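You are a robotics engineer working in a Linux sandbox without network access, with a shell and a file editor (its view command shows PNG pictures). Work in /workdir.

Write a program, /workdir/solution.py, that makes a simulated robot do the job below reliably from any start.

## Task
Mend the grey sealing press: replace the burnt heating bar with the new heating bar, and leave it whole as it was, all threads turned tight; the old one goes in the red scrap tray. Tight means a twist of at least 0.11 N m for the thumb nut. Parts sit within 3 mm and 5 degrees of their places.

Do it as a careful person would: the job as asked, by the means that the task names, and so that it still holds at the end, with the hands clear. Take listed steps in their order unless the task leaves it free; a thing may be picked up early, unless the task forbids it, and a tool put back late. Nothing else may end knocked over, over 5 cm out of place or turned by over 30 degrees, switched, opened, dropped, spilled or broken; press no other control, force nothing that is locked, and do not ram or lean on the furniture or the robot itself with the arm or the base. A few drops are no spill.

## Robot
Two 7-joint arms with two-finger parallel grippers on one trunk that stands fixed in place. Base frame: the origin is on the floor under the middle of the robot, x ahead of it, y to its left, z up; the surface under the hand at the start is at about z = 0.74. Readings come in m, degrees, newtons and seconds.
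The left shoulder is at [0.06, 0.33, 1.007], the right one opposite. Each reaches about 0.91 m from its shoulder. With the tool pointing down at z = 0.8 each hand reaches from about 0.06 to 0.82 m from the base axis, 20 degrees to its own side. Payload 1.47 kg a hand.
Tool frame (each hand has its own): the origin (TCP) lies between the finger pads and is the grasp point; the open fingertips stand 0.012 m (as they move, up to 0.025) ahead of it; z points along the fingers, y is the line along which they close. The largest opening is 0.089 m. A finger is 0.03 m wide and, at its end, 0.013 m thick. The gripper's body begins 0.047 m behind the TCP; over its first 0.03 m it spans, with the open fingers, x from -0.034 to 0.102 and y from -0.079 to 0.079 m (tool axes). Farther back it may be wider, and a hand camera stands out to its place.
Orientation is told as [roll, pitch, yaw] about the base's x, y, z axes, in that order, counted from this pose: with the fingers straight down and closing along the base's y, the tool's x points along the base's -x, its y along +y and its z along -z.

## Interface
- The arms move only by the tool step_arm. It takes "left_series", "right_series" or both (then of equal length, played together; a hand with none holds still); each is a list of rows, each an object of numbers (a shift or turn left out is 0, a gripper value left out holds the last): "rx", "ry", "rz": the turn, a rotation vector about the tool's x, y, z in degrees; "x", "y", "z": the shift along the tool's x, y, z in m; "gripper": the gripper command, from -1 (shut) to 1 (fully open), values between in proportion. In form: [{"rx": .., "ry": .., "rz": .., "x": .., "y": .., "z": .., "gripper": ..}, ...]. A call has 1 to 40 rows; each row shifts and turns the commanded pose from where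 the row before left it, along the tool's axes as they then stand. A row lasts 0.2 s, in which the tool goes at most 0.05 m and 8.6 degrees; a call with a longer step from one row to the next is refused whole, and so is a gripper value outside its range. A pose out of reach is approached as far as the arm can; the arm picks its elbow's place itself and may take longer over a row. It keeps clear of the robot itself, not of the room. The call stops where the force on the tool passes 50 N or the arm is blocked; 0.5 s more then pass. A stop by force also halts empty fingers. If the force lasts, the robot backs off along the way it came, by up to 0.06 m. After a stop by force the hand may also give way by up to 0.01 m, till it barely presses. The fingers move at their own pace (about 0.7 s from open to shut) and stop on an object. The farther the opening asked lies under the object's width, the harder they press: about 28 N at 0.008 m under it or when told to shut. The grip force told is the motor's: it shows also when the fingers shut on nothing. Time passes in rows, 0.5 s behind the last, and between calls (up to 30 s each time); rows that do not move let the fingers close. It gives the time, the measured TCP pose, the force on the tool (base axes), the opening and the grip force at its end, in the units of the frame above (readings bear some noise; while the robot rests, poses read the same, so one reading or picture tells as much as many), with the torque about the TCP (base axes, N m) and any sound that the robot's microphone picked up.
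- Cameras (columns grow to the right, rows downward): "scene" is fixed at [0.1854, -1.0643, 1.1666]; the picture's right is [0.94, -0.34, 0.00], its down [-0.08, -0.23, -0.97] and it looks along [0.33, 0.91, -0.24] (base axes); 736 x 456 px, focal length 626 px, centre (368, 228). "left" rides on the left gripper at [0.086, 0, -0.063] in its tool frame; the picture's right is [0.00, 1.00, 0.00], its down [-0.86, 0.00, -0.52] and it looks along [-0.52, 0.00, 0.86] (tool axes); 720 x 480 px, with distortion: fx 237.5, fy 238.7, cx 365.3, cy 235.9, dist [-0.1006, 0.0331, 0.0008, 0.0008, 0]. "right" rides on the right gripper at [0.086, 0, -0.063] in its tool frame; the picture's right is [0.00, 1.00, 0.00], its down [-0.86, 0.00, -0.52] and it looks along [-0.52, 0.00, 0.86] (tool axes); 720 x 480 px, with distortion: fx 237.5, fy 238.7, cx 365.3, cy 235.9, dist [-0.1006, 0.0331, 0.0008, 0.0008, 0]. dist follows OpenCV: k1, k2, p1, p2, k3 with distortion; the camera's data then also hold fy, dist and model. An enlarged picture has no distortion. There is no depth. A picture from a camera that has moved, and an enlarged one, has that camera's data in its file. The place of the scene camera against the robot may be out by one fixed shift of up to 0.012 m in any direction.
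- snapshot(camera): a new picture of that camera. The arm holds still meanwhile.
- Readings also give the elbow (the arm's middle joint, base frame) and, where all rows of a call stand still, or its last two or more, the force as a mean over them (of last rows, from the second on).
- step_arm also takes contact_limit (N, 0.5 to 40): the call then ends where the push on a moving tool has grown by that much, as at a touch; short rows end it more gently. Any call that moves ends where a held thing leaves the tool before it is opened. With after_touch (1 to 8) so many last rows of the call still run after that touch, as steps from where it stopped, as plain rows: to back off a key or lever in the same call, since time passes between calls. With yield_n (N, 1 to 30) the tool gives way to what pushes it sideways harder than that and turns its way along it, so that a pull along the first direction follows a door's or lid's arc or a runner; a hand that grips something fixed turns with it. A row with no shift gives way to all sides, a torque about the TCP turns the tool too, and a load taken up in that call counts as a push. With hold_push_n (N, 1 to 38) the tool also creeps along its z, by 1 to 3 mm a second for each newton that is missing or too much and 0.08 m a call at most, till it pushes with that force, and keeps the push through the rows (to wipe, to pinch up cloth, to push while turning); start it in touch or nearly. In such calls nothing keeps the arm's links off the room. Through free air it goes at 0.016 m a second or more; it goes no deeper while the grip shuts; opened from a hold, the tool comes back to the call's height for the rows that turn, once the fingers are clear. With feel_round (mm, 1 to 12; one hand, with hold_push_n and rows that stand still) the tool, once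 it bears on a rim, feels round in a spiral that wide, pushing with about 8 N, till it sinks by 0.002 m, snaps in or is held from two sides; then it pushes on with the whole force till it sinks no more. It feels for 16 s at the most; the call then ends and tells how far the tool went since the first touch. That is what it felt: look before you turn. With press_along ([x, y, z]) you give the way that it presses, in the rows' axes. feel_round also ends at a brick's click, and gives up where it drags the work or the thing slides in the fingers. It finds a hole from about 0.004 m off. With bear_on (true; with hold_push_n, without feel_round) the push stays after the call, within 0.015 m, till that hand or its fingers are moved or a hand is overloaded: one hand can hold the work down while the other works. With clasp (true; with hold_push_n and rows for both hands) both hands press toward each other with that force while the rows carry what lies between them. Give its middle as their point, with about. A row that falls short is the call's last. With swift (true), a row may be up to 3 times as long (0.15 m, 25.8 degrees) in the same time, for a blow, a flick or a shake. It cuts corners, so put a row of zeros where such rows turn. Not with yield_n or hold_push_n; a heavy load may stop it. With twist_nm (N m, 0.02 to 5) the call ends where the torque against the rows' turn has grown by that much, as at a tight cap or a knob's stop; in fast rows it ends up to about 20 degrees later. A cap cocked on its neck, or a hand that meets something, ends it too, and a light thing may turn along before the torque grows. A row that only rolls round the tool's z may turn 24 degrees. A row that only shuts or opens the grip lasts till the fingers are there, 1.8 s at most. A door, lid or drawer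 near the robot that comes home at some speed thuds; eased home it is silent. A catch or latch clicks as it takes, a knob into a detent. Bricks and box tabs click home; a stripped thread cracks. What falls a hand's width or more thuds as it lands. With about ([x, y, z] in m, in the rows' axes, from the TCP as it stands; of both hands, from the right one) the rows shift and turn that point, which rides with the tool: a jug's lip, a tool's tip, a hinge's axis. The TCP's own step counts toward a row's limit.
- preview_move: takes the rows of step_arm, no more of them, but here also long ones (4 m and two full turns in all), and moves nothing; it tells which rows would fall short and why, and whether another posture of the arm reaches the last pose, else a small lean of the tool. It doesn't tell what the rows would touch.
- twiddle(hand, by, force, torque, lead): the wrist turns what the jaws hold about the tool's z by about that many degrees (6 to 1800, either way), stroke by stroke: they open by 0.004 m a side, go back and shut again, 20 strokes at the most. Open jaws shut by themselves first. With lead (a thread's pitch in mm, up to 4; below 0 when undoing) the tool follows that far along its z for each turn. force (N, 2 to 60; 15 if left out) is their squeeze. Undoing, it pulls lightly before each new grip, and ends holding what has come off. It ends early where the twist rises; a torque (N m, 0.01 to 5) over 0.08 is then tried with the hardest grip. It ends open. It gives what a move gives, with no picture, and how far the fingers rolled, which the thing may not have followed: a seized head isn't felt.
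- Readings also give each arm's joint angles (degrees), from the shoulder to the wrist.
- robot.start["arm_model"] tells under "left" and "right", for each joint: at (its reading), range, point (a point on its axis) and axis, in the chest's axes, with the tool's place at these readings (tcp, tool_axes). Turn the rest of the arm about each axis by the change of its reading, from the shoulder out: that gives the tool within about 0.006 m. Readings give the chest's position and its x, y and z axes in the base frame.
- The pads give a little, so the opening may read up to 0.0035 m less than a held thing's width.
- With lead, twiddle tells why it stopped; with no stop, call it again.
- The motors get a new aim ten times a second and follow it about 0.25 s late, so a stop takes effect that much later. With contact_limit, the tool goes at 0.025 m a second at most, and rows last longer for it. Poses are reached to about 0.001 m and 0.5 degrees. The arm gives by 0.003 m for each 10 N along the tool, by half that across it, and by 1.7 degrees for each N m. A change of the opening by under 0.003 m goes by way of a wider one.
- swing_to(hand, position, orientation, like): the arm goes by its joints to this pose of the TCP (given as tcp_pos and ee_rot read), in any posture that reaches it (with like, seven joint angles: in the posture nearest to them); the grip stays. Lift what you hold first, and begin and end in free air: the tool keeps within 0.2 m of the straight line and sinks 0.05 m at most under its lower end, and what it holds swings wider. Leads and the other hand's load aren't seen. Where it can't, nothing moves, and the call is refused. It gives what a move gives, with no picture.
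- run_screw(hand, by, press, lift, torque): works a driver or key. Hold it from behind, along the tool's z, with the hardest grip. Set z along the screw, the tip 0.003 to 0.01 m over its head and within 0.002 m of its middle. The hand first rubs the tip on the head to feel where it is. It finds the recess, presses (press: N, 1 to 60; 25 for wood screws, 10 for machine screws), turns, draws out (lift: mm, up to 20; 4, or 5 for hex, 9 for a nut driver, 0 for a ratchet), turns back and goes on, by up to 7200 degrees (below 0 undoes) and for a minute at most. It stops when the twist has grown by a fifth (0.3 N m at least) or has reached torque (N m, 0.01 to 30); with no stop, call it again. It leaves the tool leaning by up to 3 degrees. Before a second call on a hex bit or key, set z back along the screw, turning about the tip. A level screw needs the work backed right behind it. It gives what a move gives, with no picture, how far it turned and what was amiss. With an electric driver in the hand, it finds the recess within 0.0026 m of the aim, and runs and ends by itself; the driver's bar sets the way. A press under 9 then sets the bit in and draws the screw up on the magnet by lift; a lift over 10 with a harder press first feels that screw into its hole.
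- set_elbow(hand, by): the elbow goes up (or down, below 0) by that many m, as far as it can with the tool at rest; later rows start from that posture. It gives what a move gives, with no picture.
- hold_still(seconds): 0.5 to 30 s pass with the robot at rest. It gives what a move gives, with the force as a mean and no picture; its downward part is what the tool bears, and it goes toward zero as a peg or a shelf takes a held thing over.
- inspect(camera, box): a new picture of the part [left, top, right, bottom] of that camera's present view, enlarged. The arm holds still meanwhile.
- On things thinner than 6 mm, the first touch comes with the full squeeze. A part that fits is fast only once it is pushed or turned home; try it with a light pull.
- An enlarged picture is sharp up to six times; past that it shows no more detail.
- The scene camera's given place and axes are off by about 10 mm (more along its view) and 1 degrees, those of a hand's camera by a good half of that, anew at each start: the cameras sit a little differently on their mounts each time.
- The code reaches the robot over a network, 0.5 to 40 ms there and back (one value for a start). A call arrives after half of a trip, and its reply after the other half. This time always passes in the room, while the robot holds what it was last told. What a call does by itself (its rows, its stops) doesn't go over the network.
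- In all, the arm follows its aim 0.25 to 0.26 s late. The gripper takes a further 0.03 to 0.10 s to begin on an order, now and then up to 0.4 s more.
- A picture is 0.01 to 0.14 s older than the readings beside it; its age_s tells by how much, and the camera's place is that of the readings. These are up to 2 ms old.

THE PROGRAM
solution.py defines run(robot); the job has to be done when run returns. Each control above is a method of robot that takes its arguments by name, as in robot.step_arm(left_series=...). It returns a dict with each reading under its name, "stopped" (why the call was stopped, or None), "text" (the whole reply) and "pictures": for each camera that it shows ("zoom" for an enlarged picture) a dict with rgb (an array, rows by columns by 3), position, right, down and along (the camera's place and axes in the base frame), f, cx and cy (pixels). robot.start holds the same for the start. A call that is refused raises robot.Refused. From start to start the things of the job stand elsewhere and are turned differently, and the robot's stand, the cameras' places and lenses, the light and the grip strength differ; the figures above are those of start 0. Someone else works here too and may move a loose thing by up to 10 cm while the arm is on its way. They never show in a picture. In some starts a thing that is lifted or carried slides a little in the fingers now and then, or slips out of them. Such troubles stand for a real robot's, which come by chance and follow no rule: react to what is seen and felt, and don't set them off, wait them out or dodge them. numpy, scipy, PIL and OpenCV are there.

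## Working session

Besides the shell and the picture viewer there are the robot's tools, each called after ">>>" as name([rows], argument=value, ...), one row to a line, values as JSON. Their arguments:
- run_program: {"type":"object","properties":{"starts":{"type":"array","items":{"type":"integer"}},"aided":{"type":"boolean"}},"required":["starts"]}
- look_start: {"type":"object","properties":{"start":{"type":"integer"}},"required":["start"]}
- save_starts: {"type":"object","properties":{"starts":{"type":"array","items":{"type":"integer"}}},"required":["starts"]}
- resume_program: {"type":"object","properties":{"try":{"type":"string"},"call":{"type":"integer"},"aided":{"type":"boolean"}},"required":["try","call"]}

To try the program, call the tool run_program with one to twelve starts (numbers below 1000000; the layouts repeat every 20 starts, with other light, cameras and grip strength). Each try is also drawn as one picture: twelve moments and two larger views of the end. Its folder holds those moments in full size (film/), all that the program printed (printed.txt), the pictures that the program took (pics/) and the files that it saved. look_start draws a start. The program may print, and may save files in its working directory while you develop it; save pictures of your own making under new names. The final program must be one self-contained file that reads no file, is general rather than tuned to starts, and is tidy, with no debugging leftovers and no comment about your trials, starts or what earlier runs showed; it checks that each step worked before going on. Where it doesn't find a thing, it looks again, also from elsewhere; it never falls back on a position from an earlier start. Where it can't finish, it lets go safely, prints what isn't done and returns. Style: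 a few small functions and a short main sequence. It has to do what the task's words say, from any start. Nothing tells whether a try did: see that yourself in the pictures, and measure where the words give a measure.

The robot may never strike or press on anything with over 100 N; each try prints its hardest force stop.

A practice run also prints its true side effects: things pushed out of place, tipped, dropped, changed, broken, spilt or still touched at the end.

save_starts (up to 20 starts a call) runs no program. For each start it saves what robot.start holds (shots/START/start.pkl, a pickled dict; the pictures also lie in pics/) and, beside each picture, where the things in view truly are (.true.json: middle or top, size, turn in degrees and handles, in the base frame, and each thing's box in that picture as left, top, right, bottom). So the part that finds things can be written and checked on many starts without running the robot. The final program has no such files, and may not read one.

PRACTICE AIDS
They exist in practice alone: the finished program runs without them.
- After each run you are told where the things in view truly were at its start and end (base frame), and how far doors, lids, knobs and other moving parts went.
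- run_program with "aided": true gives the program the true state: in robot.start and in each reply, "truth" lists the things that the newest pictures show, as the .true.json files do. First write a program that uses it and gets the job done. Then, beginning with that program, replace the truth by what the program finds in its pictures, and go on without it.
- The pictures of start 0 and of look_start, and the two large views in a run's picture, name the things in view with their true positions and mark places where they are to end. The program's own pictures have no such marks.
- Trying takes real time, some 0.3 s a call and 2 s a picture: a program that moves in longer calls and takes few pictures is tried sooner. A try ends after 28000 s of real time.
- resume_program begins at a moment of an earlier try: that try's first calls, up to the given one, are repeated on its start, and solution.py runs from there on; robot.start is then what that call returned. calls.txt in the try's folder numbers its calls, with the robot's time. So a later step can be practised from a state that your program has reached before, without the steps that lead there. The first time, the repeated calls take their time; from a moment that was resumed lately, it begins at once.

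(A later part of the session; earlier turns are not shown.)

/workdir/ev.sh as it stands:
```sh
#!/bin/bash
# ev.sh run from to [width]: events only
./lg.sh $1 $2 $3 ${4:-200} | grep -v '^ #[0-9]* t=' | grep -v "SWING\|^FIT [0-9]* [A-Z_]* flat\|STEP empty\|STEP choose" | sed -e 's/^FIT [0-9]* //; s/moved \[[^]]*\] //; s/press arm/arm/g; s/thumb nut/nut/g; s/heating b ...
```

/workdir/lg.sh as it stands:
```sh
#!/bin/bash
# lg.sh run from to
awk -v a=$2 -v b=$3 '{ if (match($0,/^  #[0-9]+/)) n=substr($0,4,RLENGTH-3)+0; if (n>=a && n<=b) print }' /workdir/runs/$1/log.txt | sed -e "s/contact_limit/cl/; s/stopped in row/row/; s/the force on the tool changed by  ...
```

>>> run_program(starts=[410,401,402,404,405,407,409,412,413,416,417,418], aided=true)

```text
start 410: the program ran to its end; ended at 1117 s after 778 calls; force stops 0; side effects: none; picture: runs/039_start410/film.png
truly, at the start (base frame, m): grey press body middle [0.541, -0.009, 0.789], turned -88.0 degrees; new heating bar middle [0.378, 0.194, 0.756], turned -103.0 degrees; cloth cover middle [0.545, -0.029, 0.798], turned -88.0 degrees; press arm middle [0.545, -0.014, 0.827], turned -88.0 degrees; thumb nut middle [0.542, 0.087, 0.803], turned -88.0 degrees; thumb nut middle [0.548, -0.145, 0.803], turned -88.0 degrees; scrap tray top [0.399, -0.106, 0.744], turned -82.0 degrees; red scrap tray middle [0.399, -0.106, 0.751], turned -82.0 degrees; yellow sample cone middle [0.387, 0.365, 0.806], turned -90.0 degrees; card rest middle [0.378, 0.194, 0.746], turned -103.0 degrees; blue sample cone middle [0.463, 0.365, 0.806], turned -90.0 degrees; red sample cone middle [0.539, 0.365, 0.806], turned -90.0 degrees; leaflet middle [0.749, -0.009, 0.873], turned -79.0 degrees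; cone carrier middle [0.501, 0.365, 0.782], turned -90.0 degrees; green sample cone middle [0.615, 0.365, 0.806], turned -90.0 degrees
truly, at the end (base frame, m): grey press body middle [0.541, -0.009, 0.789], turned -89.0 degrees; new heating bar middle [0.546, -0.029, 0.796], turned -89.0 degrees; cloth cover middle [0.546, -0.029, 0.798], turned -89.0 degrees; press arm middle [0.545, -0.015, 0.827], turned -89.0 degrees; thumb nut middle [0.542, 0.087, 0.803], turned -62.0 degrees; thumb nut middle [0.548, -0.145, 0.803], turned -110.0 degrees; burnt heating bar middle [0.399, -0.106, 0.748], turned -82.0 degrees; scrap tray top [0.399, -0.106, 0.744], turned -82.0 degrees; yellow sample cone middle [0.387, 0.365, 0.806], turned -90.0 degrees; blue sample cone middle [0.463, 0.365, 0.806], turned -90.0 degrees; toothpick pot middle [0.376, 0.52, 0.769], turned -90.0 degrees; red sample cone middle [0.539, 0.365, 0.806], turned -90.0 degrees; green t-shirt middle [0.356, -0.535, 0.762]; cone carrier middle [0.501, 0.365, 0.782], turned -90.0 degrees; green sample cone middle [0.615, 0.365, 0.806], turned -90.0 degrees; stand plinth middle [0.537, 0.58, 0.752], turned -90.0 degrees
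[#775] The press is mended, and the burnt bar is in the scrap tray.

start 401: the program ran to its end; ended at 1098 s after 771 calls; force stops 0; side effects: none; picture: runs/039_start401/film.png
truly, at the start (base frame, m): grey press body middle [0.537, 0.102, 0.789], turned -77.0 degrees; new heating bar middle [0.385, 0.078, 0.756], turned -96.0 degrees; cloth cover middle [0.546, 0.083, 0.798], turned -77.0 degrees; press arm middle [0.542, 0.098, 0.827], turned -77.0 degrees; thumb nut middle [0.52, 0.196, 0.803], turned -77.0 degrees; thumb nut middle [0.572, -0.03, 0.803], turned -77.0 degrees; scrap tray top [0.496, -0.171, 0.744], turned 162.0 degrees; yellow sample cone middle [0.387, 0.365, 0.806], turned -90.0 degrees; blue sample cone middle [0.463, 0.365, 0.806], turned -90.0 degrees; red sample cone middle [0.539, 0.365, 0.806], turned -90.0 degrees; cone carrier middle [0.501, 0.365, 0.782], turned -90.0 degrees; green sample cone middle [0.615, 0.365, 0.806], turned -90.0 degrees; card rest middle [0.385, 0.078, 0.746], turned -96.0 degrees; red scrap tray middle [0.496, -0.171, 0.751], turned 162.0 degrees; toothpick pot middle [0.376, 0.52, 0.769], turned -90.0 degrees
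truly, at the end (base frame, m): grey press body middle [0.537, 0.102, 0.789], turned -77.0 degrees; new heating bar middle [0.545, 0.083, 0.796], turned -77.0 degrees; cloth cover middle [0.545, 0.083, 0.798], turned -77.0 degrees; press arm middle [0.542, 0.098, 0.827], turned -77.0 degrees; thumb nut middle [0.519, 0.196, 0.803], turned -49.0 degrees; thumb nut middle [0.571, -0.03, 0.803], turned -86.0 degrees; burnt heating bar middle [0.497, -0.171, 0.748], turned -18.0 degrees; scrap tray top [0.496, -0.171, 0.744], turned 162.0 degrees; yellow sample cone middle [0.387, 0.365, 0.806], turned -90.0 degrees; blue sample cone middle [0.463, 0.365, 0.806], turned -90.0 degrees; toothpick pot middle [0.376, 0.52, 0.769], turned -90.0 degrees; red sample cone middle [0.539, 0.365, 0.806], turned -90.0 degrees; green t-shirt middle [0.356, -0.535, 0.762]; cone carrier middle [0.501, 0.365, 0.782], turned -90.0 degrees; green sample cone middle [0.615, 0.365, 0.806], turned -90.0 degrees; stand plinth middle [0.537, 0.58, 0.752], turned -90.0 degrees
[#768] The press is mended, and the burnt bar is in the scrap tray.

start 402: the program ran to its end; ended at 1192 s after 816 calls; force stops 0; side effects: none; picture: runs/039_start402/film.png
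truly, at the start (base frame, m): grey press body middle [0.614, -0.05, 0.789], turned -105.0 degrees; new heating bar middle [0.47, 0.267, 0.756], turned -112.0 degrees; cloth cover middle [0.613, -0.07, 0.798], turned -105.0 degrees; press arm middle [0.617, -0.056, 0.827], turned -105.0 degrees; thumb nut middle [0.643, 0.042, 0.803], turned -105.0 degrees; thumb nut middle [0.582, -0.182, 0.803], turned -105.0 degrees; scrap tray top [0.46, -0.033, 0.744], turned -87.0 degrees; red scrap tray middle [0.46, -0.033, 0.751], turned -87.0 degrees; card rest middle [0.47, 0.267, 0.746], turned -112.0 degrees; yellow sample cone middle [0.437, 0.415, 0.806], turned -90.0 degrees; blue sample cone middle [0.513, 0.415, 0.806], turned -90.0 degrees; green t-shirt middle [0.406, -0.485, 0.762]; red sample cone middle [0.589, 0.415, 0.806], turned -90.0 degrees
truly, at the end (base frame, m): grey press body middle [0.613, -0.05, 0.789], turned -105.0 degrees; new heating bar middle [0.612, -0.07, 0.796], turned -105.0 degrees; cloth cover middle [0.612, -0.071, 0.798], turned -105.0 degrees; press arm middle [0.615, -0.056, 0.827], turned -105.0 degrees; thumb nut middle [0.642, 0.042, 0.803], turned -179.0 degrees; thumb nut middle [0.581, -0.182, 0.803], turned -70.0 degrees; burnt heating bar middle [0.46, -0.033, 0.748], turned -86.0 degrees; scrap tray top [0.46, -0.033, 0.744], turned -87.0 degrees; yellow sample cone middle [0.437, 0.415, 0.806], turned -90.0 degrees; blue sample cone middle [0.513, 0.415, 0.806], turned -90.0 degrees; green t-shirt middle [0.406, -0.485, 0.762]; toothpick pot middle [0.426, 0.57, 0.769], turned -90.0 degrees; red sample cone middle [0.589, 0.415, 0.806], turned -90.0 degrees; cone carrier middle [0.551, 0.415, 0.782], turned -90.0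 degrees; card rest middle [0.47, 0.268, 0.746], turned -112.0 degrees; green sample cone middle [0.665, 0.415, 0.806], turned -90.0 degrees
[#812] The press is mended, and the burnt bar is in the scrap tray.

start 404: the program ran to its end; ended at 1345 s after 917 calls; force stops 0; side effects: none; picture: runs/039_start404/film.png
truly, at the start (base frame, m): grey press body middle [0.612, 0.032, 0.789], turned -88.0 degrees; new heating bar middle [0.491, 0.153, 0.756], turned -75.0 degrees; cloth cover middle [0.616, 0.012, 0.798], turned -88.0 degrees; press arm middle [0.616, 0.027, 0.827], turned -88.0 degrees; thumb nut middle [0.612, 0.128, 0.803], turned -88.0 degrees; thumb nut middle [0.621, -0.104, 0.803], turned -88.0 degrees; scrap tray top [0.434, -0.154, 0.744], turned -90.0 degrees; blue sample cone middle [0.513, 0.315, 0.806], turned -90.0 degrees; yellow sample cone middle [0.437, 0.315, 0.806], turned -90.0 degrees; red sample cone middle [0.589, 0.315, 0.806], turned -90.0 degrees; cone carrier middle [0.551, 0.315, 0.782], turned -90.0 degrees; green sample cone middle [0.665, 0.315, 0.806], turned -90.0 degrees; card rest middle [0.491, 0.153, 0.746], turned -75.0 degrees; toothpick pot middle [0.426, 0.47, 0.769], turned -90.0 degrees; red scrap tray middle [0.434, -0.154, 0.751], turned -90.0 degrees; stand plinth middle [0.587, 0.53, 0.752], turned -90.0 degrees
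truly, at the end (base frame, m): grey press body middle [0.611, 0.032, 0.789], turned -87.0 degrees; new heating bar middle [0.616, 0.012, 0.796], turned -87.0 degrees; cloth cover middle [0.617, 0.012, 0.798], turned -88.0 degrees; press arm middle [0.615, 0.027, 0.827], turned -87.0 degrees; thumb nut middle [0.611, 0.128, 0.803], turned -19.0 degrees; thumb nut middle [0.622, -0.104, 0.803], turned -78.0 degrees; burnt heating bar middle [0.434, -0.152, 0.748], turned -90.0 degrees; scrap tray top [0.434, -0.154, 0.744], turned -90.0 degrees; yellow sample cone middle [0.437, 0.315, 0.806], turned -90.0 degrees; toothpick pot middle [0.426, 0.47, 0.769], turned -90.0 degrees; blue sample cone middle [0.513, 0.315, 0.806], turned -90.0 degrees; green t-shirt middle [0.406, -0.585, 0.762]; red sample cone middle [0.589, 0.315, 0.806], turned -90.0 degrees; cone carrier middle [0.551, 0.315, 0.782], turned -90.0 degrees; stand plinth middle [0.587, 0.53, 0.752], turned -90.0 degrees; green sample cone middle [0.665, 0.315, 0.806], turned -90.0 degrees
[#625] the thumb nut slipped out of the left hand; trying again
[#914] The press is mended, and the burnt bar is in the scrap tray.

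start 405: the program ran to its end; ended at 1136 s after 788 calls; force stops 0; side effects: none; picture: runs/039_start405/film.png
truly, at the start (base frame, m): grey press body middle [0.61, 0.109, 0.789], turned -75.0 degrees; new heating bar middle [0.449, 0.296, 0.756], turned -111.0 degrees; cloth cover middle [0.619, 0.091, 0.798], turned -75.0 degrees; press arm middle [0.616, 0.106, 0.827], turned -75.0 degrees; thumb nut middle [0.589, 0.203, 0.803], turned -75.0 degrees; thumb nut middle [0.65, -0.021, 0.803], turned -75.0 degrees; scrap tray top [0.436, -0.018, 0.744], turned -101.0 degrees; yellow sample cone middle [0.437, 0.465, 0.806], turned -90.0 degrees; card rest middle [0.449, 0.296, 0.746], turned -111.0 degrees; blue sample cone middle [0.513, 0.465, 0.806], turned -90.0 degrees; red scrap tray middle [0.436, -0.018, 0.751], turned -101.0 degrees; red sample cone middle [0.589, 0.465, 0.806], turned -90.0 degrees; cone carrier middle [0.551, 0.465, 0.782], turned -90.0 degrees; green sample cone middle [0.665, 0.465, 0.806], turned -90.0 degrees
truly, at the end (base frame, m): grey press body middle [0.607, 0.109, 0.789], turned -75.0 degrees; new heating bar middle [0.616, 0.091, 0.796], turned -75.0 degrees; cloth cover middle [0.616, 0.09, 0.798], turned -75.0 degrees; press arm middle [0.614, 0.106, 0.827], turned -75.0 degrees; thumb nut middle [0.586, 0.203, 0.803], turned -55.0 degrees; thumb nut middle [0.646, -0.021, 0.803], turned -92.0 degrees; burnt heating bar middle [0.436, -0.017, 0.748], turned -101.0 degrees; scrap tray top [0.436, -0.018, 0.744], turned -101.0 degrees; yellow sample cone middle [0.437, 0.465, 0.806], turned -90.0 degrees; blue sample cone middle [0.513, 0.465, 0.806], turned -90.0 degrees; green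 t-shirt middle [0.406, -0.435, 0.762]; red sample cone middle [0.589, 0.465, 0.806], turned -90.0 degrees; cone carrier middle [0.551, 0.465, 0.782], turned -90.0 degrees; toothpick pot middle [0.426, 0.62, 0.769], turned -90.0 degrees; card rest middle [0.45, 0.296, 0.746], turned -111.0 degrees; green sample cone middle [0.665, 0.465, 0.806], turned -90.0 degrees
[#155] the thumb nut slipped out of the right hand; trying again
[#785] The press is mended, and the burnt bar is in the scrap tray.

start 407: the program ran to its end; ended at 1108 s after 813 calls; force stops 0; side effects: none; picture: runs/039_start407/film.png
truly, at the start (base frame, m): grey press body middle [0.557, 0.016, 0.789], turned -92.0 degrees; new heating bar middle [0.408, 0.205, 0.756], turned -121.0 degrees; cloth cover middle [0.56, -0.004, 0.798], turned -92.0 degrees; press arm middle [0.561, 0.011, 0.827], turned -92.0 degrees; thumb nut middle [0.563, 0.112, 0.803], turned -92.0 degrees; thumb nut middle [0.557, -0.12, 0.803], turned -92.0 degrees; scrap tray top [0.416, -0.105, 0.744], turned -102.0 degrees; red scrap tray middle [0.416, -0.105, 0.751], turned -102.0 degrees; blue sample cone middle [0.463, 0.365, 0.806], turned -90.0 degrees; yellow sample cone middle [0.387, 0.365, 0.806], turned -90.0 degrees; card rest middle [0.408, 0.205, 0.746], turned -121.0 degrees; red sample cone middle [0.539, 0.365, 0.806], turned -90.0 degrees; cone carrier middle [0.501, 0.365, 0.782], turned -90.0 degrees; green sample cone middle [0.615, 0.365, 0.806], turned -90.0 degrees; leaflet middle [0.753, 0.017, 0.873], turned -87.0 degrees
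truly, at the end (base frame, m): grey press body middle [0.556, 0.016, 0.789], turned -92.0 degrees; new heating bar middle [0.559, -0.004, 0.796], turned -92.0 degrees; cloth cover middle [0.559, -0.004, 0.798], turned -92.0 degrees; press arm middle [0.56, 0.011, 0.827], turned -92.0 degrees; thumb nut middle [0.562, 0.111, 0.803], turned -83.0 degrees; thumb nut middle [0.556, -0.12, 0.803], turned -68.0 degrees; burnt heating bar middle [0.416, -0.104, 0.748], turned -103.0 degrees; scrap tray top [0.416, -0.105, 0.744], turned -102.0 degrees; yellow sample cone middle [0.387, 0.365, 0.806], turned -90.0 degrees; blue sample cone middle [0.463, 0.365, 0.806], turned -90.0 degrees; toothpick pot middle [0.376, 0.52, 0.769], turned -90.0 degrees; red sample cone middle [0.539, 0.365, 0.806], turned -90.0 degrees; green t-shirt middle [0.356, -0.535, 0.762]; cone carrier middle [0.501, 0.365, 0.782], turned -90.0 degrees; green sample cone middle [0.615, 0.365, 0.806], turned -90.0 degrees; stand plinth middle [0.537, 0.58, 0.752], turned -90.0 degrees
[#419] the cloth cover slipped out of the right hand; trying again
[#810] The press is mended, and the burnt bar is in the scrap tray.

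start 409: the program ran to its end; ended at 1110 s after 784 calls; force stops 0; side effects: none; picture: runs/039_start409/film.png
truly, at the start (base frame, m): grey press body middle [0.625, 0.0, 0.789], turned -72.0 degrees; new heating bar middle [0.46, 0.223, 0.756], turned -79.0 degrees; cloth cover middle [0.635, -0.018, 0.798], turned -72.0 degrees; press arm middle [0.631, -0.004, 0.827], turned -72.0 degrees; thumb nut middle [0.599, 0.092, 0.803], turned -72.0 degrees; thumb nut middle [0.672, -0.128, 0.803], turned -72.0 degrees; scrap tray top [0.464, -0.042, 0.744], turned -91.0 degrees; yellow sample cone middle [0.437, 0.415, 0.806], turned -90.0 degrees; card rest middle [0.46, 0.223, 0.746], turned -79.0 degrees; blue sample cone middle [0.513, 0.415, 0.806], turned -90.0 degrees; red scrap tray middle [0.464, -0.042, 0.751], turned -91.0 degrees; red sample cone middle [0.589, 0.415, 0.806], turned -90.0 degrees; cone carrier middle [0.551, 0.415, 0.782], turned -90.0 degrees; green t-shirt middle [0.406, -0.485, 0.762]; green sample cone middle [0.665, 0.415, 0.806], turned -90.0 degrees; red checked tea towel middle [0.643, -0.467, 0.759]
truly, at the end (base frame, m): grey press body middle [0.625, 0.0, 0.789], turned -72.0 degrees; new heating bar middle [0.635, -0.019, 0.796], turned -72.0 degrees; cloth cover middle [0.634, -0.018, 0.798], turned -72.0 degrees; press arm middle [0.63, -0.004, 0.827], turned -72.0 degrees; thumb nut middle [0.599, 0.092, 0.803], turned -86.0 degrees; thumb nut middle [0.671, -0.129, 0.803], turned -9.0 degrees; burnt heating bar middle [0.465, -0.042, 0.748], turned -91.0 degrees; scrap tray top [0.464, -0.042, 0.744], turned -91.0 degrees; yellow sample cone middle [0.437, 0.415, 0.806], turned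 -90.0 degrees; blue sample cone middle [0.513, 0.415, 0.806], turned -90.0 degrees; green t-shirt middle [0.406, -0.485, 0.762]; toothpick pot middle [0.426, 0.57, 0.769], turned -90.0 degrees; red sample cone middle [0.589, 0.415, 0.806], turned -90.0 degrees; cone carrier middle [0.551, 0.415, 0.782], turned -90.0 degrees; green sample cone middle [0.665, 0.415, 0.806], turned -90.0 degrees; card rest middle [0.46, 0.223, 0.746], turned -79.0 degrees
[#781] The press is mended, and the burnt bar is in the scrap tray.

start 412: the program ran to its end; ended at 1227 s after 844 calls; force stops 0; side effects: none; picture: runs/039_start412/film.png
truly, at the start (base frame, m): grey press body middle [0.586, 0.072, 0.789], turned -107.0 degrees; new heating bar middle [0.399, -0.007, 0.756], turned -92.0 degrees; cloth cover middle [0.584, 0.051, 0.798], turned -107.0 degrees; press arm middle [0.588, 0.066, 0.827], turned -107.0 degrees; thumb nut middle [0.617, 0.162, 0.803], turned -107.0 degrees; thumb nut middle [0.551, -0.06, 0.803], turned -107.0 degrees; scrap tray top [0.58, -0.211, 0.744], turned 172.0 degrees; yellow sample cone middle [0.437, 0.315, 0.806], turned -90.0 degrees; blue sample cone middle [0.513, 0.315, 0.806], turned -90.0 degrees; red sample cone middle [0.589, 0.315, 0.806], turned -90.0 degrees; cone carrier middle [0.551, 0.315, 0.782], turned -90.0 degrees; red scrap tray middle [0.58, -0.211, 0.751], turned 172.0 degrees; card rest middle [0.399, -0.007, 0.746], turned -92.0 degrees; green sample cone middle [0.665, 0.315, 0.806], turned -90.0 degrees; toothpick pot middle [0.426, 0.47, 0.769], turned -90.0 degrees
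truly, at the end (base frame, m): grey press body middle [0.583, 0.071, 0.789], turned -106.0 degrees; new heating bar middle [0.582, 0.051, 0.796], turned -106.0 degrees; cloth cover middle [0.581, 0.052, 0.798], turned -106.0 degrees; press arm middle [0.586, 0.066, 0.827], turned -106.0 degrees; thumb nut middle [0.613, 0.163, 0.803], turned -96.0 degrees; thumb nut middle [0.55, -0.06, 0.803], turned -62.0 degrees; burnt heating bar middle [0.582, -0.212, 0.748], turned -8.0 degrees; scrap tray top [0.58, -0.211, 0.744], turned 172.0 degrees; yellow sample cone middle [0.437, 0.315, 0.806], turned -90.0 degrees; toothpick pot middle [0.426, 0.47, 0.769], turned -90.0 degrees; blue sample cone middle [0.513, 0.315, 0.806], turned -90.0 degrees; green t-shirt middle [0.406, -0.585, 0.762]; red sample cone middle [0.589, 0.315, 0.806], turned -90.0 degrees; cone carrier middle [0.551, 0.315, 0.782], turned -90.0 degrees; stand plinth middle [0.587, 0.53, 0.752], turned -90.0 degrees; green sample cone middle [0.665, 0.315, 0.806], turned -90.0 degrees
[#450] the cloth cover does not go down into its place; trying again
[#841] The press is mended, and the burnt bar is in the scrap tray.

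start 413: the program ran to its end; ended at 1215 s after 813 calls; force stops 0; side effects: none; picture: runs/039_start413/film.png
truly, at the start (base frame, m): grey press body middle [0.618, -0.053, 0.789], turned -97.0 degrees; new heating bar middle [0.523, 0.215, 0.756], turned -125.0 degrees; cloth cover middle [0.619, -0.074, 0.798], turned -97.0 degrees; press arm middle [0.621, -0.059, 0.827], turned -97.0 degrees; thumb nut middle [0.634, 0.041, 0.803], turned -97.0 degrees; thumb nut middle [0.605, -0.189, 0.803], turned -97.0 degrees; scrap tray top [0.437, -0.089, 0.744], turned -89.0 degrees; yellow sample cone middle [0.437, 0.365, 0.806], turned -90.0 degrees; blue sample cone middle [0.513, 0.365, 0.806], turned -90.0 degrees; card rest middle [0.523, 0.215, 0.746], turned -125.0 degrees; red scrap tray middle [0.437, -0.089, 0.751], turned -89.0 degrees; red sample cone middle [0.589, 0.365, 0.806], turned -90.0 degrees; cone carrier middle [0.551, 0.365, 0.782], turned -90.0 degrees; green sample cone middle [0.665, 0.365, 0.806], turned -90.0 degrees; green t-shirt middle [0.406, -0.535, 0.762]
truly, at the end (base frame, m): grey press body middle [0.618, -0.054, 0.789], turned -98.0 degrees; new heating bar middle [0.619, -0.074, 0.796], turned -98.0 degrees; cloth cover middle [0.619, -0.075, 0.798], turned -98.0 degrees; press arm middle [0.621, -0.059, 0.827], turned -97.0 degrees; thumb nut middle [0.634, 0.041, 0.803], turned -50.0 degrees; thumb nut middle [0.604, -0.189, 0.803], turned -79.0 degrees; burnt heating bar middle [0.437, -0.089, 0.748], turned -89.0 degrees; scrap tray top [0.437, -0.089, 0.744], turned -89.0 degrees; yellow sample cone middle [0.437, 0.365, 0.806], turned -90.0 degrees; blue sample cone middle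 [0.513, 0.365, 0.806], turned -90.0 degrees; toothpick pot middle [0.426, 0.52, 0.769], turned -90.0 degrees; green t-shirt middle [0.406, -0.535, 0.762]; red sample cone middle [0.589, 0.365, 0.806], turned -90.0 degrees; cone carrier middle [0.551, 0.365, 0.782], turned -90.0 degrees; green sample cone middle [0.665, 0.365, 0.806], turned -90.0 degrees; stand plinth middle [0.587, 0.58, 0.752], turned -90.0 degrees
[#810] The press is mended, and the burnt bar is in the scrap tray.

start 416: the program ran to its end; ended at 1113 s after 798 calls; force stops 0; side effects: none; picture: runs/039_start416/film.png
truly, at the start (base frame, m): grey press body middle [0.551, -0.082, 0.789], turned -73.0 degrees; new heating bar middle [0.371, 0.13, 0.756], turned -101.0 degrees; cloth cover middle [0.561, -0.1, 0.798], turned -73.0 degrees; press arm middle [0.557, -0.085, 0.827], turned -73.0 degrees; thumb nut middle [0.526, 0.011, 0.803], turned -73.0 degrees; thumb nut middle [0.596, -0.21, 0.803], turned -73.0 degrees; scrap tray top [0.381, -0.155, 0.744], turned -90.0 degrees; red sample cone middle [0.539, 0.315, 0.806], turned -90.0 degrees; blue sample cone middle [0.463, 0.315, 0.806], turned -90.0 degrees; green sample cone middle [0.615, 0.315, 0.806], turned -90.0 degrees; card rest middle [0.371, 0.13, 0.746], turned -101.0 degrees; leaflet middle [0.775, -0.021, 0.873], turned -89.0 degrees; yellow sample cone middle [0.387, 0.315, 0.806], turned -90.0 degrees; cone carrier middle [0.501, 0.315, 0.782], turned -90.0 degrees; red scrap tray middle [0.381, -0.155, 0.751], turned -90.0 degrees
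truly, at the end (base frame, m): grey press body middle [0.551, -0.082, 0.789], turned -73.0 degrees; new heating bar middle [0.561, -0.1, 0.796], turned -73.0 degrees; cloth cover middle [0.561, -0.1, 0.798], turned -73.0 degrees; press arm middle [0.557, -0.085, 0.827], turned -73.0 degrees; thumb nut middle [0.595, -0.211, 0.803], turned -89.0 degrees; burnt heating bar middle [0.382, -0.156, 0.748], turned -90.0 degrees; scrap tray top [0.381, -0.155, 0.744], turned -90.0 degrees; yellow sample cone middle [0.387, 0.315, 0.806], turned -90.0 degrees; blue sample cone middle [0.463, 0.315, 0.806], turned -90.0 degrees; toothpick pot middle [0.376, 0.47, 0.769], turned -90.0 degrees; red sample cone middle [0.539, 0.315, 0.806], turned -90.0 degrees; green t-shirt middle [0.356, -0.585, 0.762]; cone carrier middle [0.501, 0.315, 0.782], turned -90.0 degrees; stand plinth middle [0.537, 0.53, 0.752], turned -90.0 degrees; green sample cone middle [0.615, 0.315, 0.806], turned -90.0 degrees; red checked tea towel middle [0.593, -0.567, 0.759]
[#795] The press is mended, and the burnt bar is in the scrap tray.

start 417: the program ran to its end; ended at 1197 s after 870 calls; force stops 0; side effects: none; picture: runs/039_start417/film.png
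truly, at the start (base frame, m): grey press body middle [0.62, -0.036, 0.789], turned -87.0 degrees; new heating bar middle [0.393, 0.1, 0.756], turned -84.0 degrees; cloth cover middle [0.625, -0.056, 0.798], turned -87.0 degrees; press arm middle [0.624, -0.041, 0.827], turned -87.0 degrees; thumb nut middle [0.619, 0.06, 0.803], turned -87.0 degrees; thumb nut middle [0.631, -0.172, 0.803], turned -87.0 degrees; scrap tray top [0.496, -0.097, 0.744], turned 91.0 degrees; blue sample cone middle [0.463, 0.365, 0.806], turned -90.0 degrees; yellow sample cone middle [0.387, 0.365, 0.806], turned -90.0 degrees; card rest middle [0.393, 0.1, 0.746], turned -84.0 degrees; red sample cone middle [0.539, 0.365, 0.806], turned -90.0 degrees; cone carrier middle [0.501, 0.365, 0.782], turned -90.0 degrees; green sample cone middle [0.615, 0.365, 0.806], turned -90.0 degrees; red scrap tray middle [0.496, -0.097, 0.751], turned 91.0 degrees; toothpick pot middle [0.376, 0.52, 0.769], turned -90.0 degrees; green t-shirt middle [0.356, -0.535, 0.762]
truly, at the end (base frame, m): grey press body middle [0.619, -0.036, 0.789], turned -87.0 degrees; new heating bar middle [0.624, -0.056, 0.796], turned -87.0 degrees; cloth cover middle [0.623, -0.055, 0.798], turned -87.0 degrees; press arm middle [0.623, -0.042, 0.827], turned -87.0 degrees; thumb nut middle [0.618, 0.06, 0.803], turned -74.0 degrees; thumb nut middle [0.63, -0.172, 0.803], turned -116.0 degrees; burnt heating bar middle [0.497, -0.097, 0.748], turned -89.0 degrees; scrap tray top [0.496, -0.097, 0.744], turned 91.0 degrees; yellow sample cone middle [0.387, 0.365, 0.806], turned -90.0 degrees; blue sample cone middle [0.463, 0.365, 0.806], turned -90.0 degrees; toothpick pot middle [0.376, 0.52, 0.769],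 turned -90.0 degrees; red sample cone middle [0.539, 0.365, 0.806], turned -90.0 degrees; green t-shirt middle [0.356, -0.535, 0.762]; cone carrier middle [0.501, 0.365, 0.782], turned -90.0 degrees; green sample cone middle [0.615, 0.365, 0.806], turned -90.0 degrees; stand plinth middle [0.537, 0.58, 0.752], turned -90.0 degrees
[#434] the fingers met something on their way; trying again
[#483] the fingers met something on their way; trying again
[#867] The press is mended, and the burnt bar is in the scrap tray.

start 418: the program ran to its end; ended at 1287 s after 903 calls; force stops 0; side effects: none; picture: runs/039_start418/film.png
truly, at the start (base frame, m): grey press body middle [0.572, -0.008, 0.789], turned -109.0 degrees; new heating bar middle [0.392, 0.204, 0.756], turned -67.0 degrees; cloth cover middle [0.569, -0.028, 0.798], turned -109.0 degrees; press arm middle [0.574, -0.014, 0.827], turned -109.0 degrees; thumb nut middle [0.606, 0.082, 0.803], turned -109.0 degrees; thumb nut middle [0.532, -0.138, 0.803], turned -109.0 degrees; scrap tray top [0.38, -0.093, 0.744], turned -89.0 degrees; red scrap tray middle [0.38, -0.093, 0.751], turned -89.0 degrees; yellow sample cone middle [0.387, 0.365, 0.806], turned -90.0 degrees; card rest middle [0.392, 0.204, 0.746], turned -67.0 degrees; blue sample cone middle [0.463, 0.365, 0.806], turned -90.0 degrees; red sample cone middle [0.539, 0.365, 0.806], turned -90.0 degrees; cone carrier middle [0.501, 0.365, 0.782], turned -90.0 degrees; green sample cone middle [0.615, 0.365, 0.806], turned -90.0 degrees
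truly, at the end (base frame, m): grey press body middle [0.566, -0.011, 0.789], turned -110.0 degrees; new heating bar middle [0.563, -0.031, 0.796], turned -110.0 degrees; cloth cover middle [0.563, -0.032, 0.798], turned -110.0 degrees; press arm middle [0.568, -0.016, 0.827], turned -110.0 degrees; thumb nut middle [0.603, 0.078, 0.803], turned -84.0 degrees; thumb nut middle [0.523, -0.14, 0.803], turned -175.0 degrees; burnt heating bar middle [0.381, -0.093, 0.748], turned -89.0 degrees; scrap tray top [0.38, -0.093, 0.744], turned -89.0 degrees; yellow sample cone middle [0.387, 0.365, 0.806], turned -90.0 degrees; blue sample cone middle [0.463, 0.365, 0.806], turned -90.0 degrees; toothpick pot middle [0.376, 0.52, 0.769], turned -90.0 degrees; red sample cone middle [0.539, 0.365, 0.806], turned -90.0 degrees; green t-shirt middle [0.356, -0.535, 0.762]; cone carrier middle [0.501, 0.365, 0.782], turned -90.0 degrees; green sample cone middle [0.615, 0.365, 0.806], turned -90.0 degrees; stand plinth middle [0.537, 0.58, 0.752], turned -90.0 degrees
[#427] the fingers met something on their way; trying again
[#900] The press is mended, and the burnt bar is in the scrap tray.
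```

View /workdir/runs/039_start416/film.png

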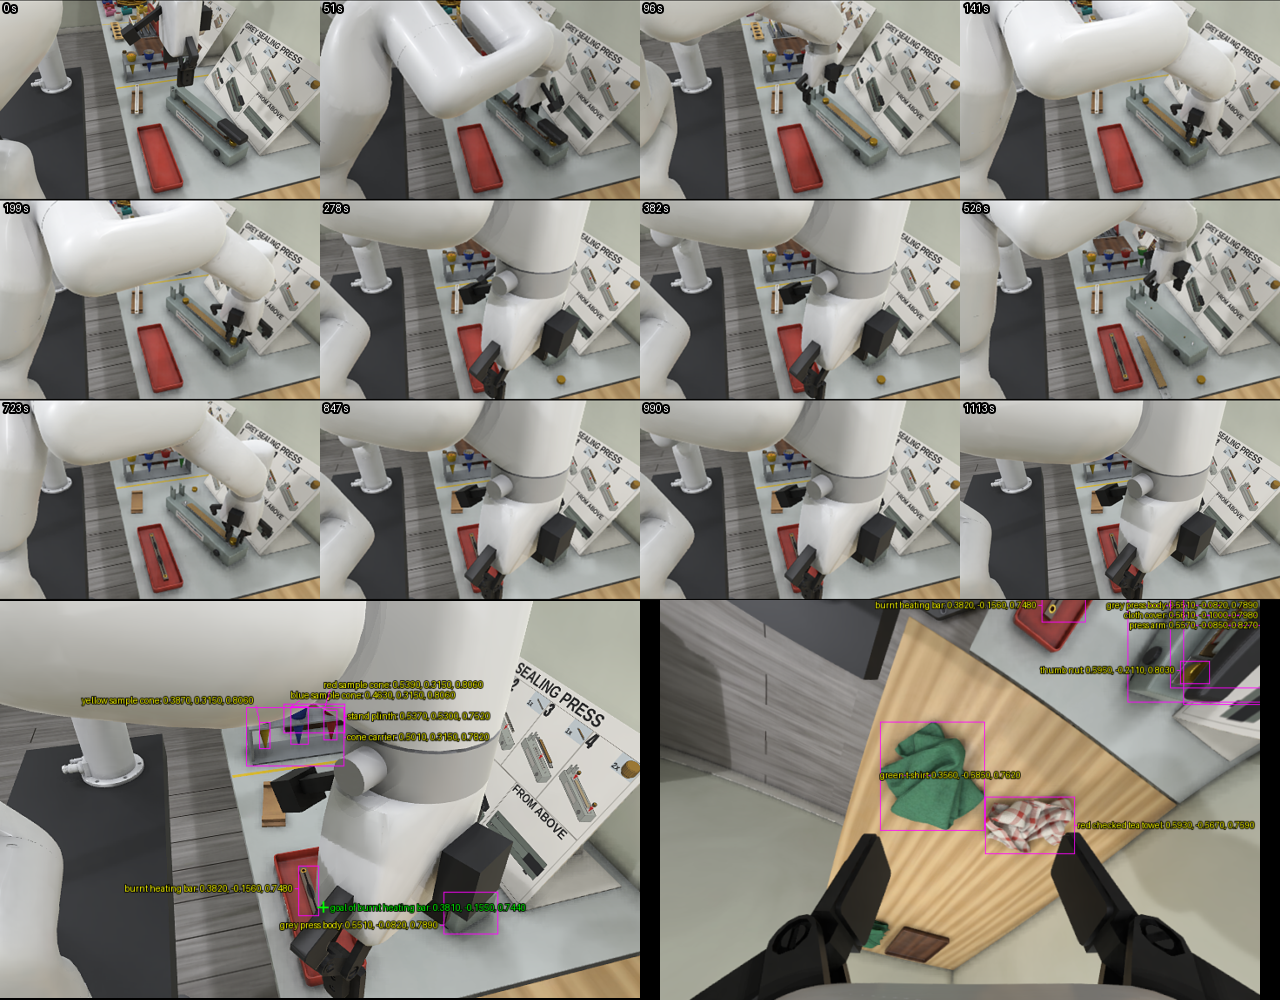

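```bash
cd /workdir; ./lg.sh 039_start417 410 490 220
```

```text
 #413 t=579.9 r 9 p=[0.5612 -0.0331 0.8982] r=[-0.1 0.1 -87.] F=[0.2 0.6 -0.4] Tz=-0.01 w=0.0887 q=[4.6 28.5 31.6] 
 #417 t=581.9 r 2 p=[0.6221 -0.0296 0.8983] r=[0. 0.1 -86.9] F=[-1. 0. 0.3] Tz=-0.01 w=0.0887 q=[8.4 39.8 28.8] 
FIT 83 NEW_BAR flat [624.8 -55.2 792.] [-0. 0. 92.9] moved [0.2 -0.4 -0.] agree [1.0, 0.97] [([0.625, -0.055, 0.796], -87.0, 0)]
FIT 84 NEW_BAR flat [624.8 -55.2 792.] [-0. 0. 92.9] moved [0.2 -0.4 -0.] agree [1.0, 0.97] [([0.625, -0.055, 0.796], -87.0, 0)]
FIT 85 NEW_BAR flat [624.8 -55.2 792.] [-0. 0. 92.9] moved [0.2 -0.4 -0.] agree [1.0, 0.97] [([0.625, -0.055, 0.796], -87.0, 0)]
FIT 86 NEW_BAR flat [624.8 -55.3 792.] [-0. -0. 92.9] moved [-0. -0. -0.] agree [1.0, 0.97] [([0.625, -0.055, 0.796], -87.0, 0)]
 #421 t=586.0 r 11 p=[0.4072 0.1551 0.8992] r=[0.2 -0.1 -55.2] F=[-0.3 0.3 -0.4] Tz=-0.02 w=0.0887 q=[23.5 33.6 39.7] 
 #425 t=588.0 r 2 p=[0.4558 0.1864 0.8996] r=[0. 0. -55.3] F=[0.9 -0.5 0.] Tz=0.03 w=0.0887 q=[29.8 45. 36.2] 
FIT 87 COVER loose [471.5 163.3 739.5] [-0.4 0.1 124.9] moved [-0.1 -0. -0.5] agree [1.0, 1.0] [([0.472, 0.164, 0.746], -55.0, 0)]
FIT 88 COVER loose [471.5 163.3 739.5] [-0.4 0.1 124.9] moved [-0.1 -0. -0.5] agree [1.0, 1.0] [([0.472, 0.164, 0.746], -55.0, 0)]
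FIT 89 COVER loose [471.5 163.3 739.5] [-0.4 0.1 124.9] moved [-0.1 -0. -0.5] agree [1.0, 1.0] [([0.472, 0.164, 0.746], -55.0, 0)]
FIT 90 COVER flat [471.2 163.5 740.] [-0. -0. 124.9] moved [0.3 0.1 -0.] agree [1.0, 1.0] [([0.472, 0.164, 0.746], -55.0, 0)]
STEP pick #428 t=589.0 ['right', 'cloth cover [471.2 163.5 740.] [-0. -0. 124.9]', '[471.2 163.5 767.5] [0. 0. -55.1]']
 #429 t=591.0 r 1 p=[0.4706 0.1627 0.901] r=[0.2 -0.1 -55.3] F=[-0.8 0.1 -0.5] Tz=0.03 w=0.0887 q=[26.1 42.5 36.5] 
 #430 t=592.9 r 1 g p=[0.4709 0.1618 0.9003] r=[0.2 -0.1 -55.3] F=[-0.3 -0.7 0.5] Tz=-0.02 w=0.0394 q=[25.9 42.4 36.5] 
 #431 t=597.7 r 11 {'cl': 10} p=[0.4697 0.1628 0.793] r=[0.1 -0.1 -55.3] F=[0.2 -0.3 0.] Tz=-0.04 w=0.0394 q=[27.1 49.7 32.8] 
 #432 t=598.4 r 1 p=[0.4697 0.1626 0.7929] r=[0.2 -0.1 -55.3] F=[-0.4 -0.1 0.1] Tz=0.0 w=0.0394 q=[27. 49.6 32.8] 
 #433 t=599.1 r 1 p=[0.4706 0.163 0.7923] r=[-0.3 0. -54.8] F=[-0.1 0.2 0.5] Tz=0.04 w=0.0394 q=[27.2 50.2 32.9] 
 #434 t=601.1 r 7 {'cl': 6} p=[0.4711 0.1644 0.7765] r=[-0.4 0. -54.8] F=[-1.2 -0.3 0.2] Tz=0.04 w=0.0398 q=[27.7 51.9 32.2] STOP row 7 (right hand): force
PRINT the fingers met something on their way; trying again
 #435 t=601.8 l 1 g p=[0.3618 0.45 1.0592] r=[0.2 0. 59.9] F=[-0.3 -0.3 -0.1] Tz=0.02 w=0.0884 q=[-8.8 -30.6 -9.8] 
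 #436 t=602.7 r 1 g p=[0.4717 0.1634 0.7766] r=[-0.3 0. -54.8] F=[-0.7 -0.6 0.2] Tz=0.0 w=0.0518 q=[27.5 51.8 32.2] 
 #437 t=604.8 r 8 p=[0.4718 0.163 0.8983] r=[-0.3 0. -54.8] F=[-0.5 0.3 0.1] Tz=0.0 w=0.0518 q=[26.9 43.1 35.5] 
 #438 t=605.9 r 1 g p=[0.4717 0.1629 0.8981] r=[-0.3 0. -54.8] F=[0.4 0.6 0.6] Tz=0.0 w=0.0887 q=[26.9 43.1 35.5] 
STEP move #438 t=605.9 ['cloth cover [471.2 163.5 740.] [-0. -0. 124.9]']
 #439 t=607.6 r 2 p=[0.4069 0.1532 0.8984] r=[0.1 -0.1 -55.3] F=[0.4 0.2 0.5] Tz=-0.03 w=0.0887 q=[24.2 32.9 38.4] 
 #443 t=609.6 r 2 p=[0.4552 0.1864 0.8989] r=[-0.1 0. -55.4] F=[-0.4 0.7 -0.2] Tz=-0.01 w=0.0887 q=[30.5 44.6 35.] 
FIT 91 COVER loose [471.3 165.3 739.7] [-0. 0.1 122.2] moved [1.5 -1.1 -0.3] agree [0.16, 0.0] [([0.442, 0.168, 0.746], -58.0, 0)]
FIT 92 COVER loose [469.6 168. 739.9] [-0. 0.1 122.2] moved [4.7 -1.2 -0.1] agree [0.18, 0.0] [([0.442, 0.168, 0.746], -58.0, 0)]
FIT 93 COVER loose [470.9 158.6 739.1] [0.1 -0.2 119.] moved [-3.8 3.1 -0.9] agree [0.07, 0.15] [([0.442, 0.168, 0.746], -58.0, 0)]
FIT 94 COVER flat [470.1 159.5 740.] [0. 0. 119.2] moved [1.2 0.2 -0.] agree [0.07, 0.14] [([0.442, 0.168, 0.746], -58.0, 0)]
 #447 t=614.2 r 13 p=[0.5184 -0.2004 1.0807] r=[0.3 0. 0.] F=[0.3 0. 0.5] Tz=0.0 w=0.0887 q=[-19.5 -0.6 34.9] 
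 #449 t=617.8 l 10 p=[0.5216 0.1981 1.0789] r=[0.3 0.3 -0.3] F=[-0.1 1. -0.3] Tz=-0.02 w=0.0884 q=[13.3 0.7 2.8] 
SEARCH cloth cover [90, 91] 0.99 None [442 166 740] 123 | 0.25 None [514 194 792] 69
 #453 t=622.0 l 10 p=[0.3605 0.4485 1.0583] r=[0.1 0. 60.1] F=[0.8 -0.1 0.1] Tz=0.0 w=0.0884 q=[-8.2 -31.1 -10.1] 
 #454 t=625.8 r 13 p=[0.3764 0.1592 0.8993] r=[0.3 0. -57.] F=[-0.2 0. -0.3] Tz=0.0 w=0.0887 q=[21.5 32.1 44.3] 
 #458 t=627.8 r 2 p=[0.4267 0.1884 0.9004] r=[0. 0.1 -57.] F=[-0.1 -0.6 0.5] Tz=0.01 w=0.0887 q=[27.6 42.6 40.4] 
FIT 95 COVER loose [442. 167.6 739.8] [-0.6 0. 122.3] moved [1.3 -0.8 -0.2] agree [1.0, 1.0] [([0.442, 0.168, 0.746], -58.0, 0)]
FIT 96 COVER loose [442. 167.6 739.8] [-0.6 0. 122.3] moved [1.3 -0.8 -0.2] agree [1.0, 1.0] [([0.442, 0.168, 0.746], -58.0, 0)]
FIT 97 COVER loose [442. 167.6 739.8] [-0.6 0. 122.3] moved [1.3 -0.8 -0.2] agree [1.0, 1.0] [([0.442, 0.168, 0.746], -58.0, 0)]
FIT 98 COVER flat [441.8 167.5 740.] [-0. -0. 122.3] moved [0. 0.1 -0.] agree [1.0, 1.0] [([0.442, 0.168, 0.746], -58.0, 0)]
 #462 t=631.7 r 9 p=[0.5651 -0.0342 0.8991] r=[0. -0.1 -86.9] F=[0.1 -0.2 0.3] Tz=0.0 w=0.0887 q=[2.9 29.6 33.8] 
 #466 t=633.7 r 2 p=[0.624 -0.0301 0.9004] r=[0. -0.1 -87.] F=[0. 0.4 0.9] Tz=-0.04 w=0.0887 q=[7.1 40.6 30.8] 
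FIT 99 NEW_BAR flat [624.9 -55.3 792.] [-0. -0. 92.8] moved [0.2 -0.5 -0.] agree [1.0, 1.0] [([0.625, -0.055, 0.796], -87.0, 0)]
FIT 100 NEW_BAR flat [624.9 -55.3 792.] [-0. -0. 92.8] moved [0.2 -0.5 -0.] agree [1.0, 1.0] [([0.625, -0.055, 0.796], -87.0, 0)]
FIT 101 NEW_BAR flat [624.9 -55.3 792.] [-0. -0. 92.8] moved [0.1 -0.5 -0.] agree [1.0, 1.0] [([0.625, -0.055, 0.796], -87.0, 0)]
FIT 102 NEW_BAR flat [624.9 -55.3 792.] [0. -0. 92.8] moved [-0. 0. -0.] agree [1.0, 1.0] [([0.625, -0.055, 0.796], -87.0, 0)]
 #470 t=637.1 r 8 p=[0.3757 0.1585 0.8973] r=[0.2 -0.3 -57.8] F=[1.1 -1.1 0.6] Tz=0.0 w=0.0887 q=[22.3 31.8 43.4] 
 #474 t=639.0 r 2 p=[0.4253 0.1929 0.9003] r=[-0.1 -0.1 -57.7] F=[-1.1 0.2 -0.2] Tz=-0.01 w=0.0887 q=[28.9 43. 39.5] 
FIT 103 COVER loose [441.9 167.6 739.8] [-0.5 0. 122.3] moved [0. -0.1 -0.2] agree [1.0, 1.0] [([0.442, 0.168, 0.746], -58.0, 0)]
FIT 104 COVER loose [441.9 167.6 739.8] [-0.5 0. 122.3] moved [0. -0.1 -0.2] agree [1.0, 1.0] [([0.442, 0.168, 0.746], -58.0, 0)]
FIT 105 COVER loose [441.9 167.6 739.8] [-0.5 0. 122.3] moved [0. -0.1 -0.2] agree [1.0, 1.0] [([0.442, 0.168, 0.746], -58.0, 0)]
FIT 106 COVER flat [441.8 167.6 740.] [-0. -0. 122.3] moved [0.1 0.1 -0.] agree [1.0, 1.0] [([0.442, 0.168, 0.746], -58.0, 0)]
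STEP pick #477 t=640.1 ['right', 'cloth cover [441.8 167.6 740.] [-0. -0. 122.3]', '[441.8 167.6 767.5] [0. 0. -57.7]']
 #478 t=642.1 r 1 p=[0.4412 0.1682 0.8995] r=[0.1 -0.1 -57.8] F=[1.2 0. -0.4] Tz=0.02 w=0.0887 q=[24.9 40.6 39.8] 
 #479 t=643.2 r 1 g p=[0.4413 0.1682 0.8996] r=[0.1 -0.1 -57.8] F=[-0.2 0.5 0.6] Tz=-0.02 w=0.0394 q=[24.9 40.5 39.8] 
 #480 t=648.0 r 11 {'cl': 10} p=[0.4403 0.1683 0.7919] r=[0.1 -0.1 -57.8] F=[-0.1 -1. -0.2] Tz=0.01 w=0.0394 q=[26.4 48. 35.5] 
 #481 t=648.7 r 1 p=[0.4403 0.1683 0.7919] r=[0.1 -0.1 -57.8] F=[-0.1 0.2 -0.7] Tz=-0.02 w=0.0394 q=[26.4 48. 35.5] 
 #482 t=649.4 r 1 p=[0.442 0.1678 0.7917] r=[0.1 -0.1 -57.8] F=[0.3 0. -0.2] Tz=-0.02 w=0.0394 q=[26.3 48.1 35.4] 
 #483 t=651.4 r 7 {'cl': 6} p=[0.4416 0.1678 0.7753] r=[0.1 -0.1 -57.8] F=[0.3 -0.3 -0.5] Tz=0.0 w=0.0394 q=[26.8 49.6 34.6] STOP row 7 (right hand): force
PRINT the fingers met something on their way; trying again
 #484 t=652.1 l 1 g p=[0.3608 0.4481 1.0584] r=[0.2 -0.1 60.] F=[0.3 0.7 -0.1] Tz=-0.03 w=0.0884 q=[-8.1 -31. -10.1] 
 #485 t=653.0 r 1 g p=[0.4409 0.167 0.7755] r=[0.1 0.4 -57.8] F=[-0.5 0.3 0.6] Tz=0.03 w=0.0513 q=[26.3 49.3 34.9] 
 #486 t=655.1 r 8 p=[0.4416 0.167 0.9001] r=[-0.1 0.1 -57.8] F=[1.1 -1. 0.1] Tz=0.04 w=0.0513 q=[25.1 40.1 39.] 
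 #487 t=656.2 r 1 g p=[0.4415 0.1674 0.9] r=[-0.1 0.1 -57.8] F=[0.4 0. 0.3] Tz=0.0 w=0.0888 q=[25.3 40.1 39.] 
STEP move #487 t=656.2 ['cloth cover [441.8 167.6 740.] [-0. -0. 122.3]']
 #488 t=657.1 r 2 p=[0.3756 0.1588 0.8991] r=[0.1 0. -57.8] F=[0.1 -0.3 -0.2] Tz=0.02 w=0.0888 q=[23.2 31.3 42.] 
```

```bash
cd /workdir; grep -n "FIT.*NUTS flat" runs/039_start416/log.txt | tail -2 | cut -c1-260; ./ev.sh 039_start417 487 540 200 | head -30; echo; ./ev.sh 039_start418 400 480 200 | head -40
```

```text
752:FIT 148 NUTS flat [ 560.3 -100.1  792. ] [ -0.    0.  107.1] moved [1.1 0.4 0. ] agree [0.97, 0.92] [([0.526, 0.011, 0.803], -121.0, 0), ([0.595, -0.211, 0.803], -89.0, 0)]
753:FIT 149 NUTS flat [ 560.3 -100.1  792. ] [  0.    0.  107.1] moved [-0.  0.  0.] agree [0.97, 0.92] [([0.526, 0.011, 0.803], -121.0, 0), ([0.595, -0.211, 0.803], -89.0, 0)]
STEP move #487 t=656.2 ['cover [441.8 167.6 740.] [122.3]']
COVER loose [441.9 167.6 739.5] [-0.3 0.1 122.3] agree [1.0, 1.0] [([0.442, 0.168, 0.746], -58.0, 0)]
COVER loose [441.9 167.6 739.5] [-0.3 0.1 122.3] agree [1.0, 1.0] [([0.442, 0.168, 0.746], -58.0, 0)]
COVER loose [441.9 167.6 739.5] [-0.3 0.1 122.3] agree [1.0, 1.0] [([0.442, 0.168, 0.746], -58.0, 0)]
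COVER loose [442.1 167.5 739.5] [-0.2 0.2 122.3] agree [1.0, 1.0] [([0.442, 0.168, 0.746], -58.0, 0)]
COVER loose [442.1 167.5 739.5] [-0.2 0.1 122.3] agree [1.0, 1.0] [([0.442, 0.168, 0.746], -58.0, 0)]
COVER loose [442.1 167.5 739.5] [-0.2 0.1 122.3] agree [1.0, 1.0] [([0.442, 0.168, 0.746], -58.0, 0)]
STEP pick #511 t=672.5 ['right', 'cover [441.9 167.5 740.] [122.3]', '[452.6 150.6 767.5] [-57.7]']
STEP put #519 t=685.9 ['right', '[624.4 -55.5 792.] [92.8]']
COVER hand [625.2 -57.3 812.8] [0. 0.5 92.9] agree [1.0, 1.0] [([0.625, -0.056, 0.819], -87.0, 0)]
COVER hand [625.2 -57.4 812.8] [0. 0.5 92.9] agree [1.0, 1.0] [([0.625, -0.056, 0.819], -87.0, 0)]
COVER hand [625.2 -57.3 812.8] [0. 0.5 92.9] agree [1.0, 1.0] [([0.625, -0.056, 0.819], -87.0, 0)]
COVER loose [624.2 -55.2 791.6] [-0.8 0.3 92.8] agree [1.0, 1.0] [([0.624, -0.055, 0.798], -87.0, 0)]
COVER loose [624.2 -55.2 791.5] [-0.8 0.3 92.8] agree [1.0, 1.0] [([0.624, -0.055, 0.798], -87.0, 0)]
COVER loose [624.2 -55.2 791.5] [-0.8 0.3 92.8] agree [1.0, 1.0] [([0.624, -0.055, 0.798], -87.0, 0)]
STEP move #541 t=708.6 ['nut [591.3 -252.7 740.] [-70.]']

COVER loose [469.5 72.8 739.9] [-0.1 -0.2 84.7] agree [1.0, 1.0] [([0.47, 0.073, 0.746], -95.0, 0)]
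COVER loose [469.5 72.8 739.9] [-0.1 -0.2 84.7] agree [1.0, 1.0] [([0.47, 0.073, 0.746], -95.0, 0)]
COVER loose [469.5 72.8 739.9] [-0.1 -0.2 84.7] agree [1.0, 1.0] [([0.47, 0.073, 0.746], -95.0, 0)]
COVER loose [469.4 72.6 739.3] [-0.3 0.1 84.6] agree [1.0, 1.0] [([0.47, 0.073, 0.746], -95.0, 0)]
COVER loose [469.4 72.6 739.3] [-0.3 0.1 84.6] agree [1.0, 1.0] [([0.47, 0.073, 0.746], -95.0, 0)]
COVER loose [469.4 72.6 739.3] [-0.3 0.1 84.6] agree [1.0, 1.0] [([0.47, 0.073, 0.746], -95.0, 0)]
STEP pick #420 t=571.6 ['right', 'cover [469.2 72.8 740.] [84.7]', '[469.2 72.8 767.5] [-95.3]']
PRINT the fingers met something on their way; trying again
STEP move #431 t=587.9 ['cover [469.2 72.8 740.] [84.7]']
COVER loose [469.5 71.9 740.6] [0. 0.1 84.] agree [0.0, 0.01] [([0.462, 0.16, 0.746], -95.0, 0)]
COVER loose [464.5 74.8 738.9] [-0. -0.2 88.8] agree [0.0, 0.0] [([0.462, 0.16, 0.746], -95.0, 0)]
COVER loose [454.4 78.7 739.8] [0.1 -0.2 85.] agree [0.47, 0.0] [([0.462, 0.16, 0.746], -95.0, 0)]
SEARCH cover [90, 91] 0.96 None [462 158 740] 84 | 0.21 None [436 -292 792] 3
COVER loose [461.8 160.2 739.3] [0. -0.1 84.9] agree [1.0, 1.0] [([0.462, 0.16, 0.746], -95.0, 0)]
COVER loose [461.8 160.2 739.3] [0. -0.1 84.9] agree [1.0, 1.0] [([0.462, 0.16, 0.746], -95.0, 0)]
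COVER loose [461.8 160.2 739.3] [0. -0.1 84.9] agree [1.0, 1.0] [([0.462, 0.16, 0.746], -95.0, 0)]
COVER loose [461.8 160.2 739.5] [-0.2 0. 84.9] agree [1.0, 1.0] [([0.462, 0.16, 0.746], -95.0, 0)]
COVER loose [461.8 160.2 739.5] [-0.2 0. 84.9] agree [1.0, 1.0] [([0.462, 0.16, 0.746], -95.0, 0)]
COVER loose [461.8 160.2 739.5] [-0.2 0. 84.9] agree [1.0, 1.0] [([0.462, 0.16, 0.746], -95.0, 0)]
STEP pick #471 t=625.7 ['left', 'cover [461.6 160. 740.] [84.9]', '[465.2 199.8 767.5] [84.9]']
STEP put #479 t=642.5 ['left', '[568.9 -28.2 792.] [71.4]']
```

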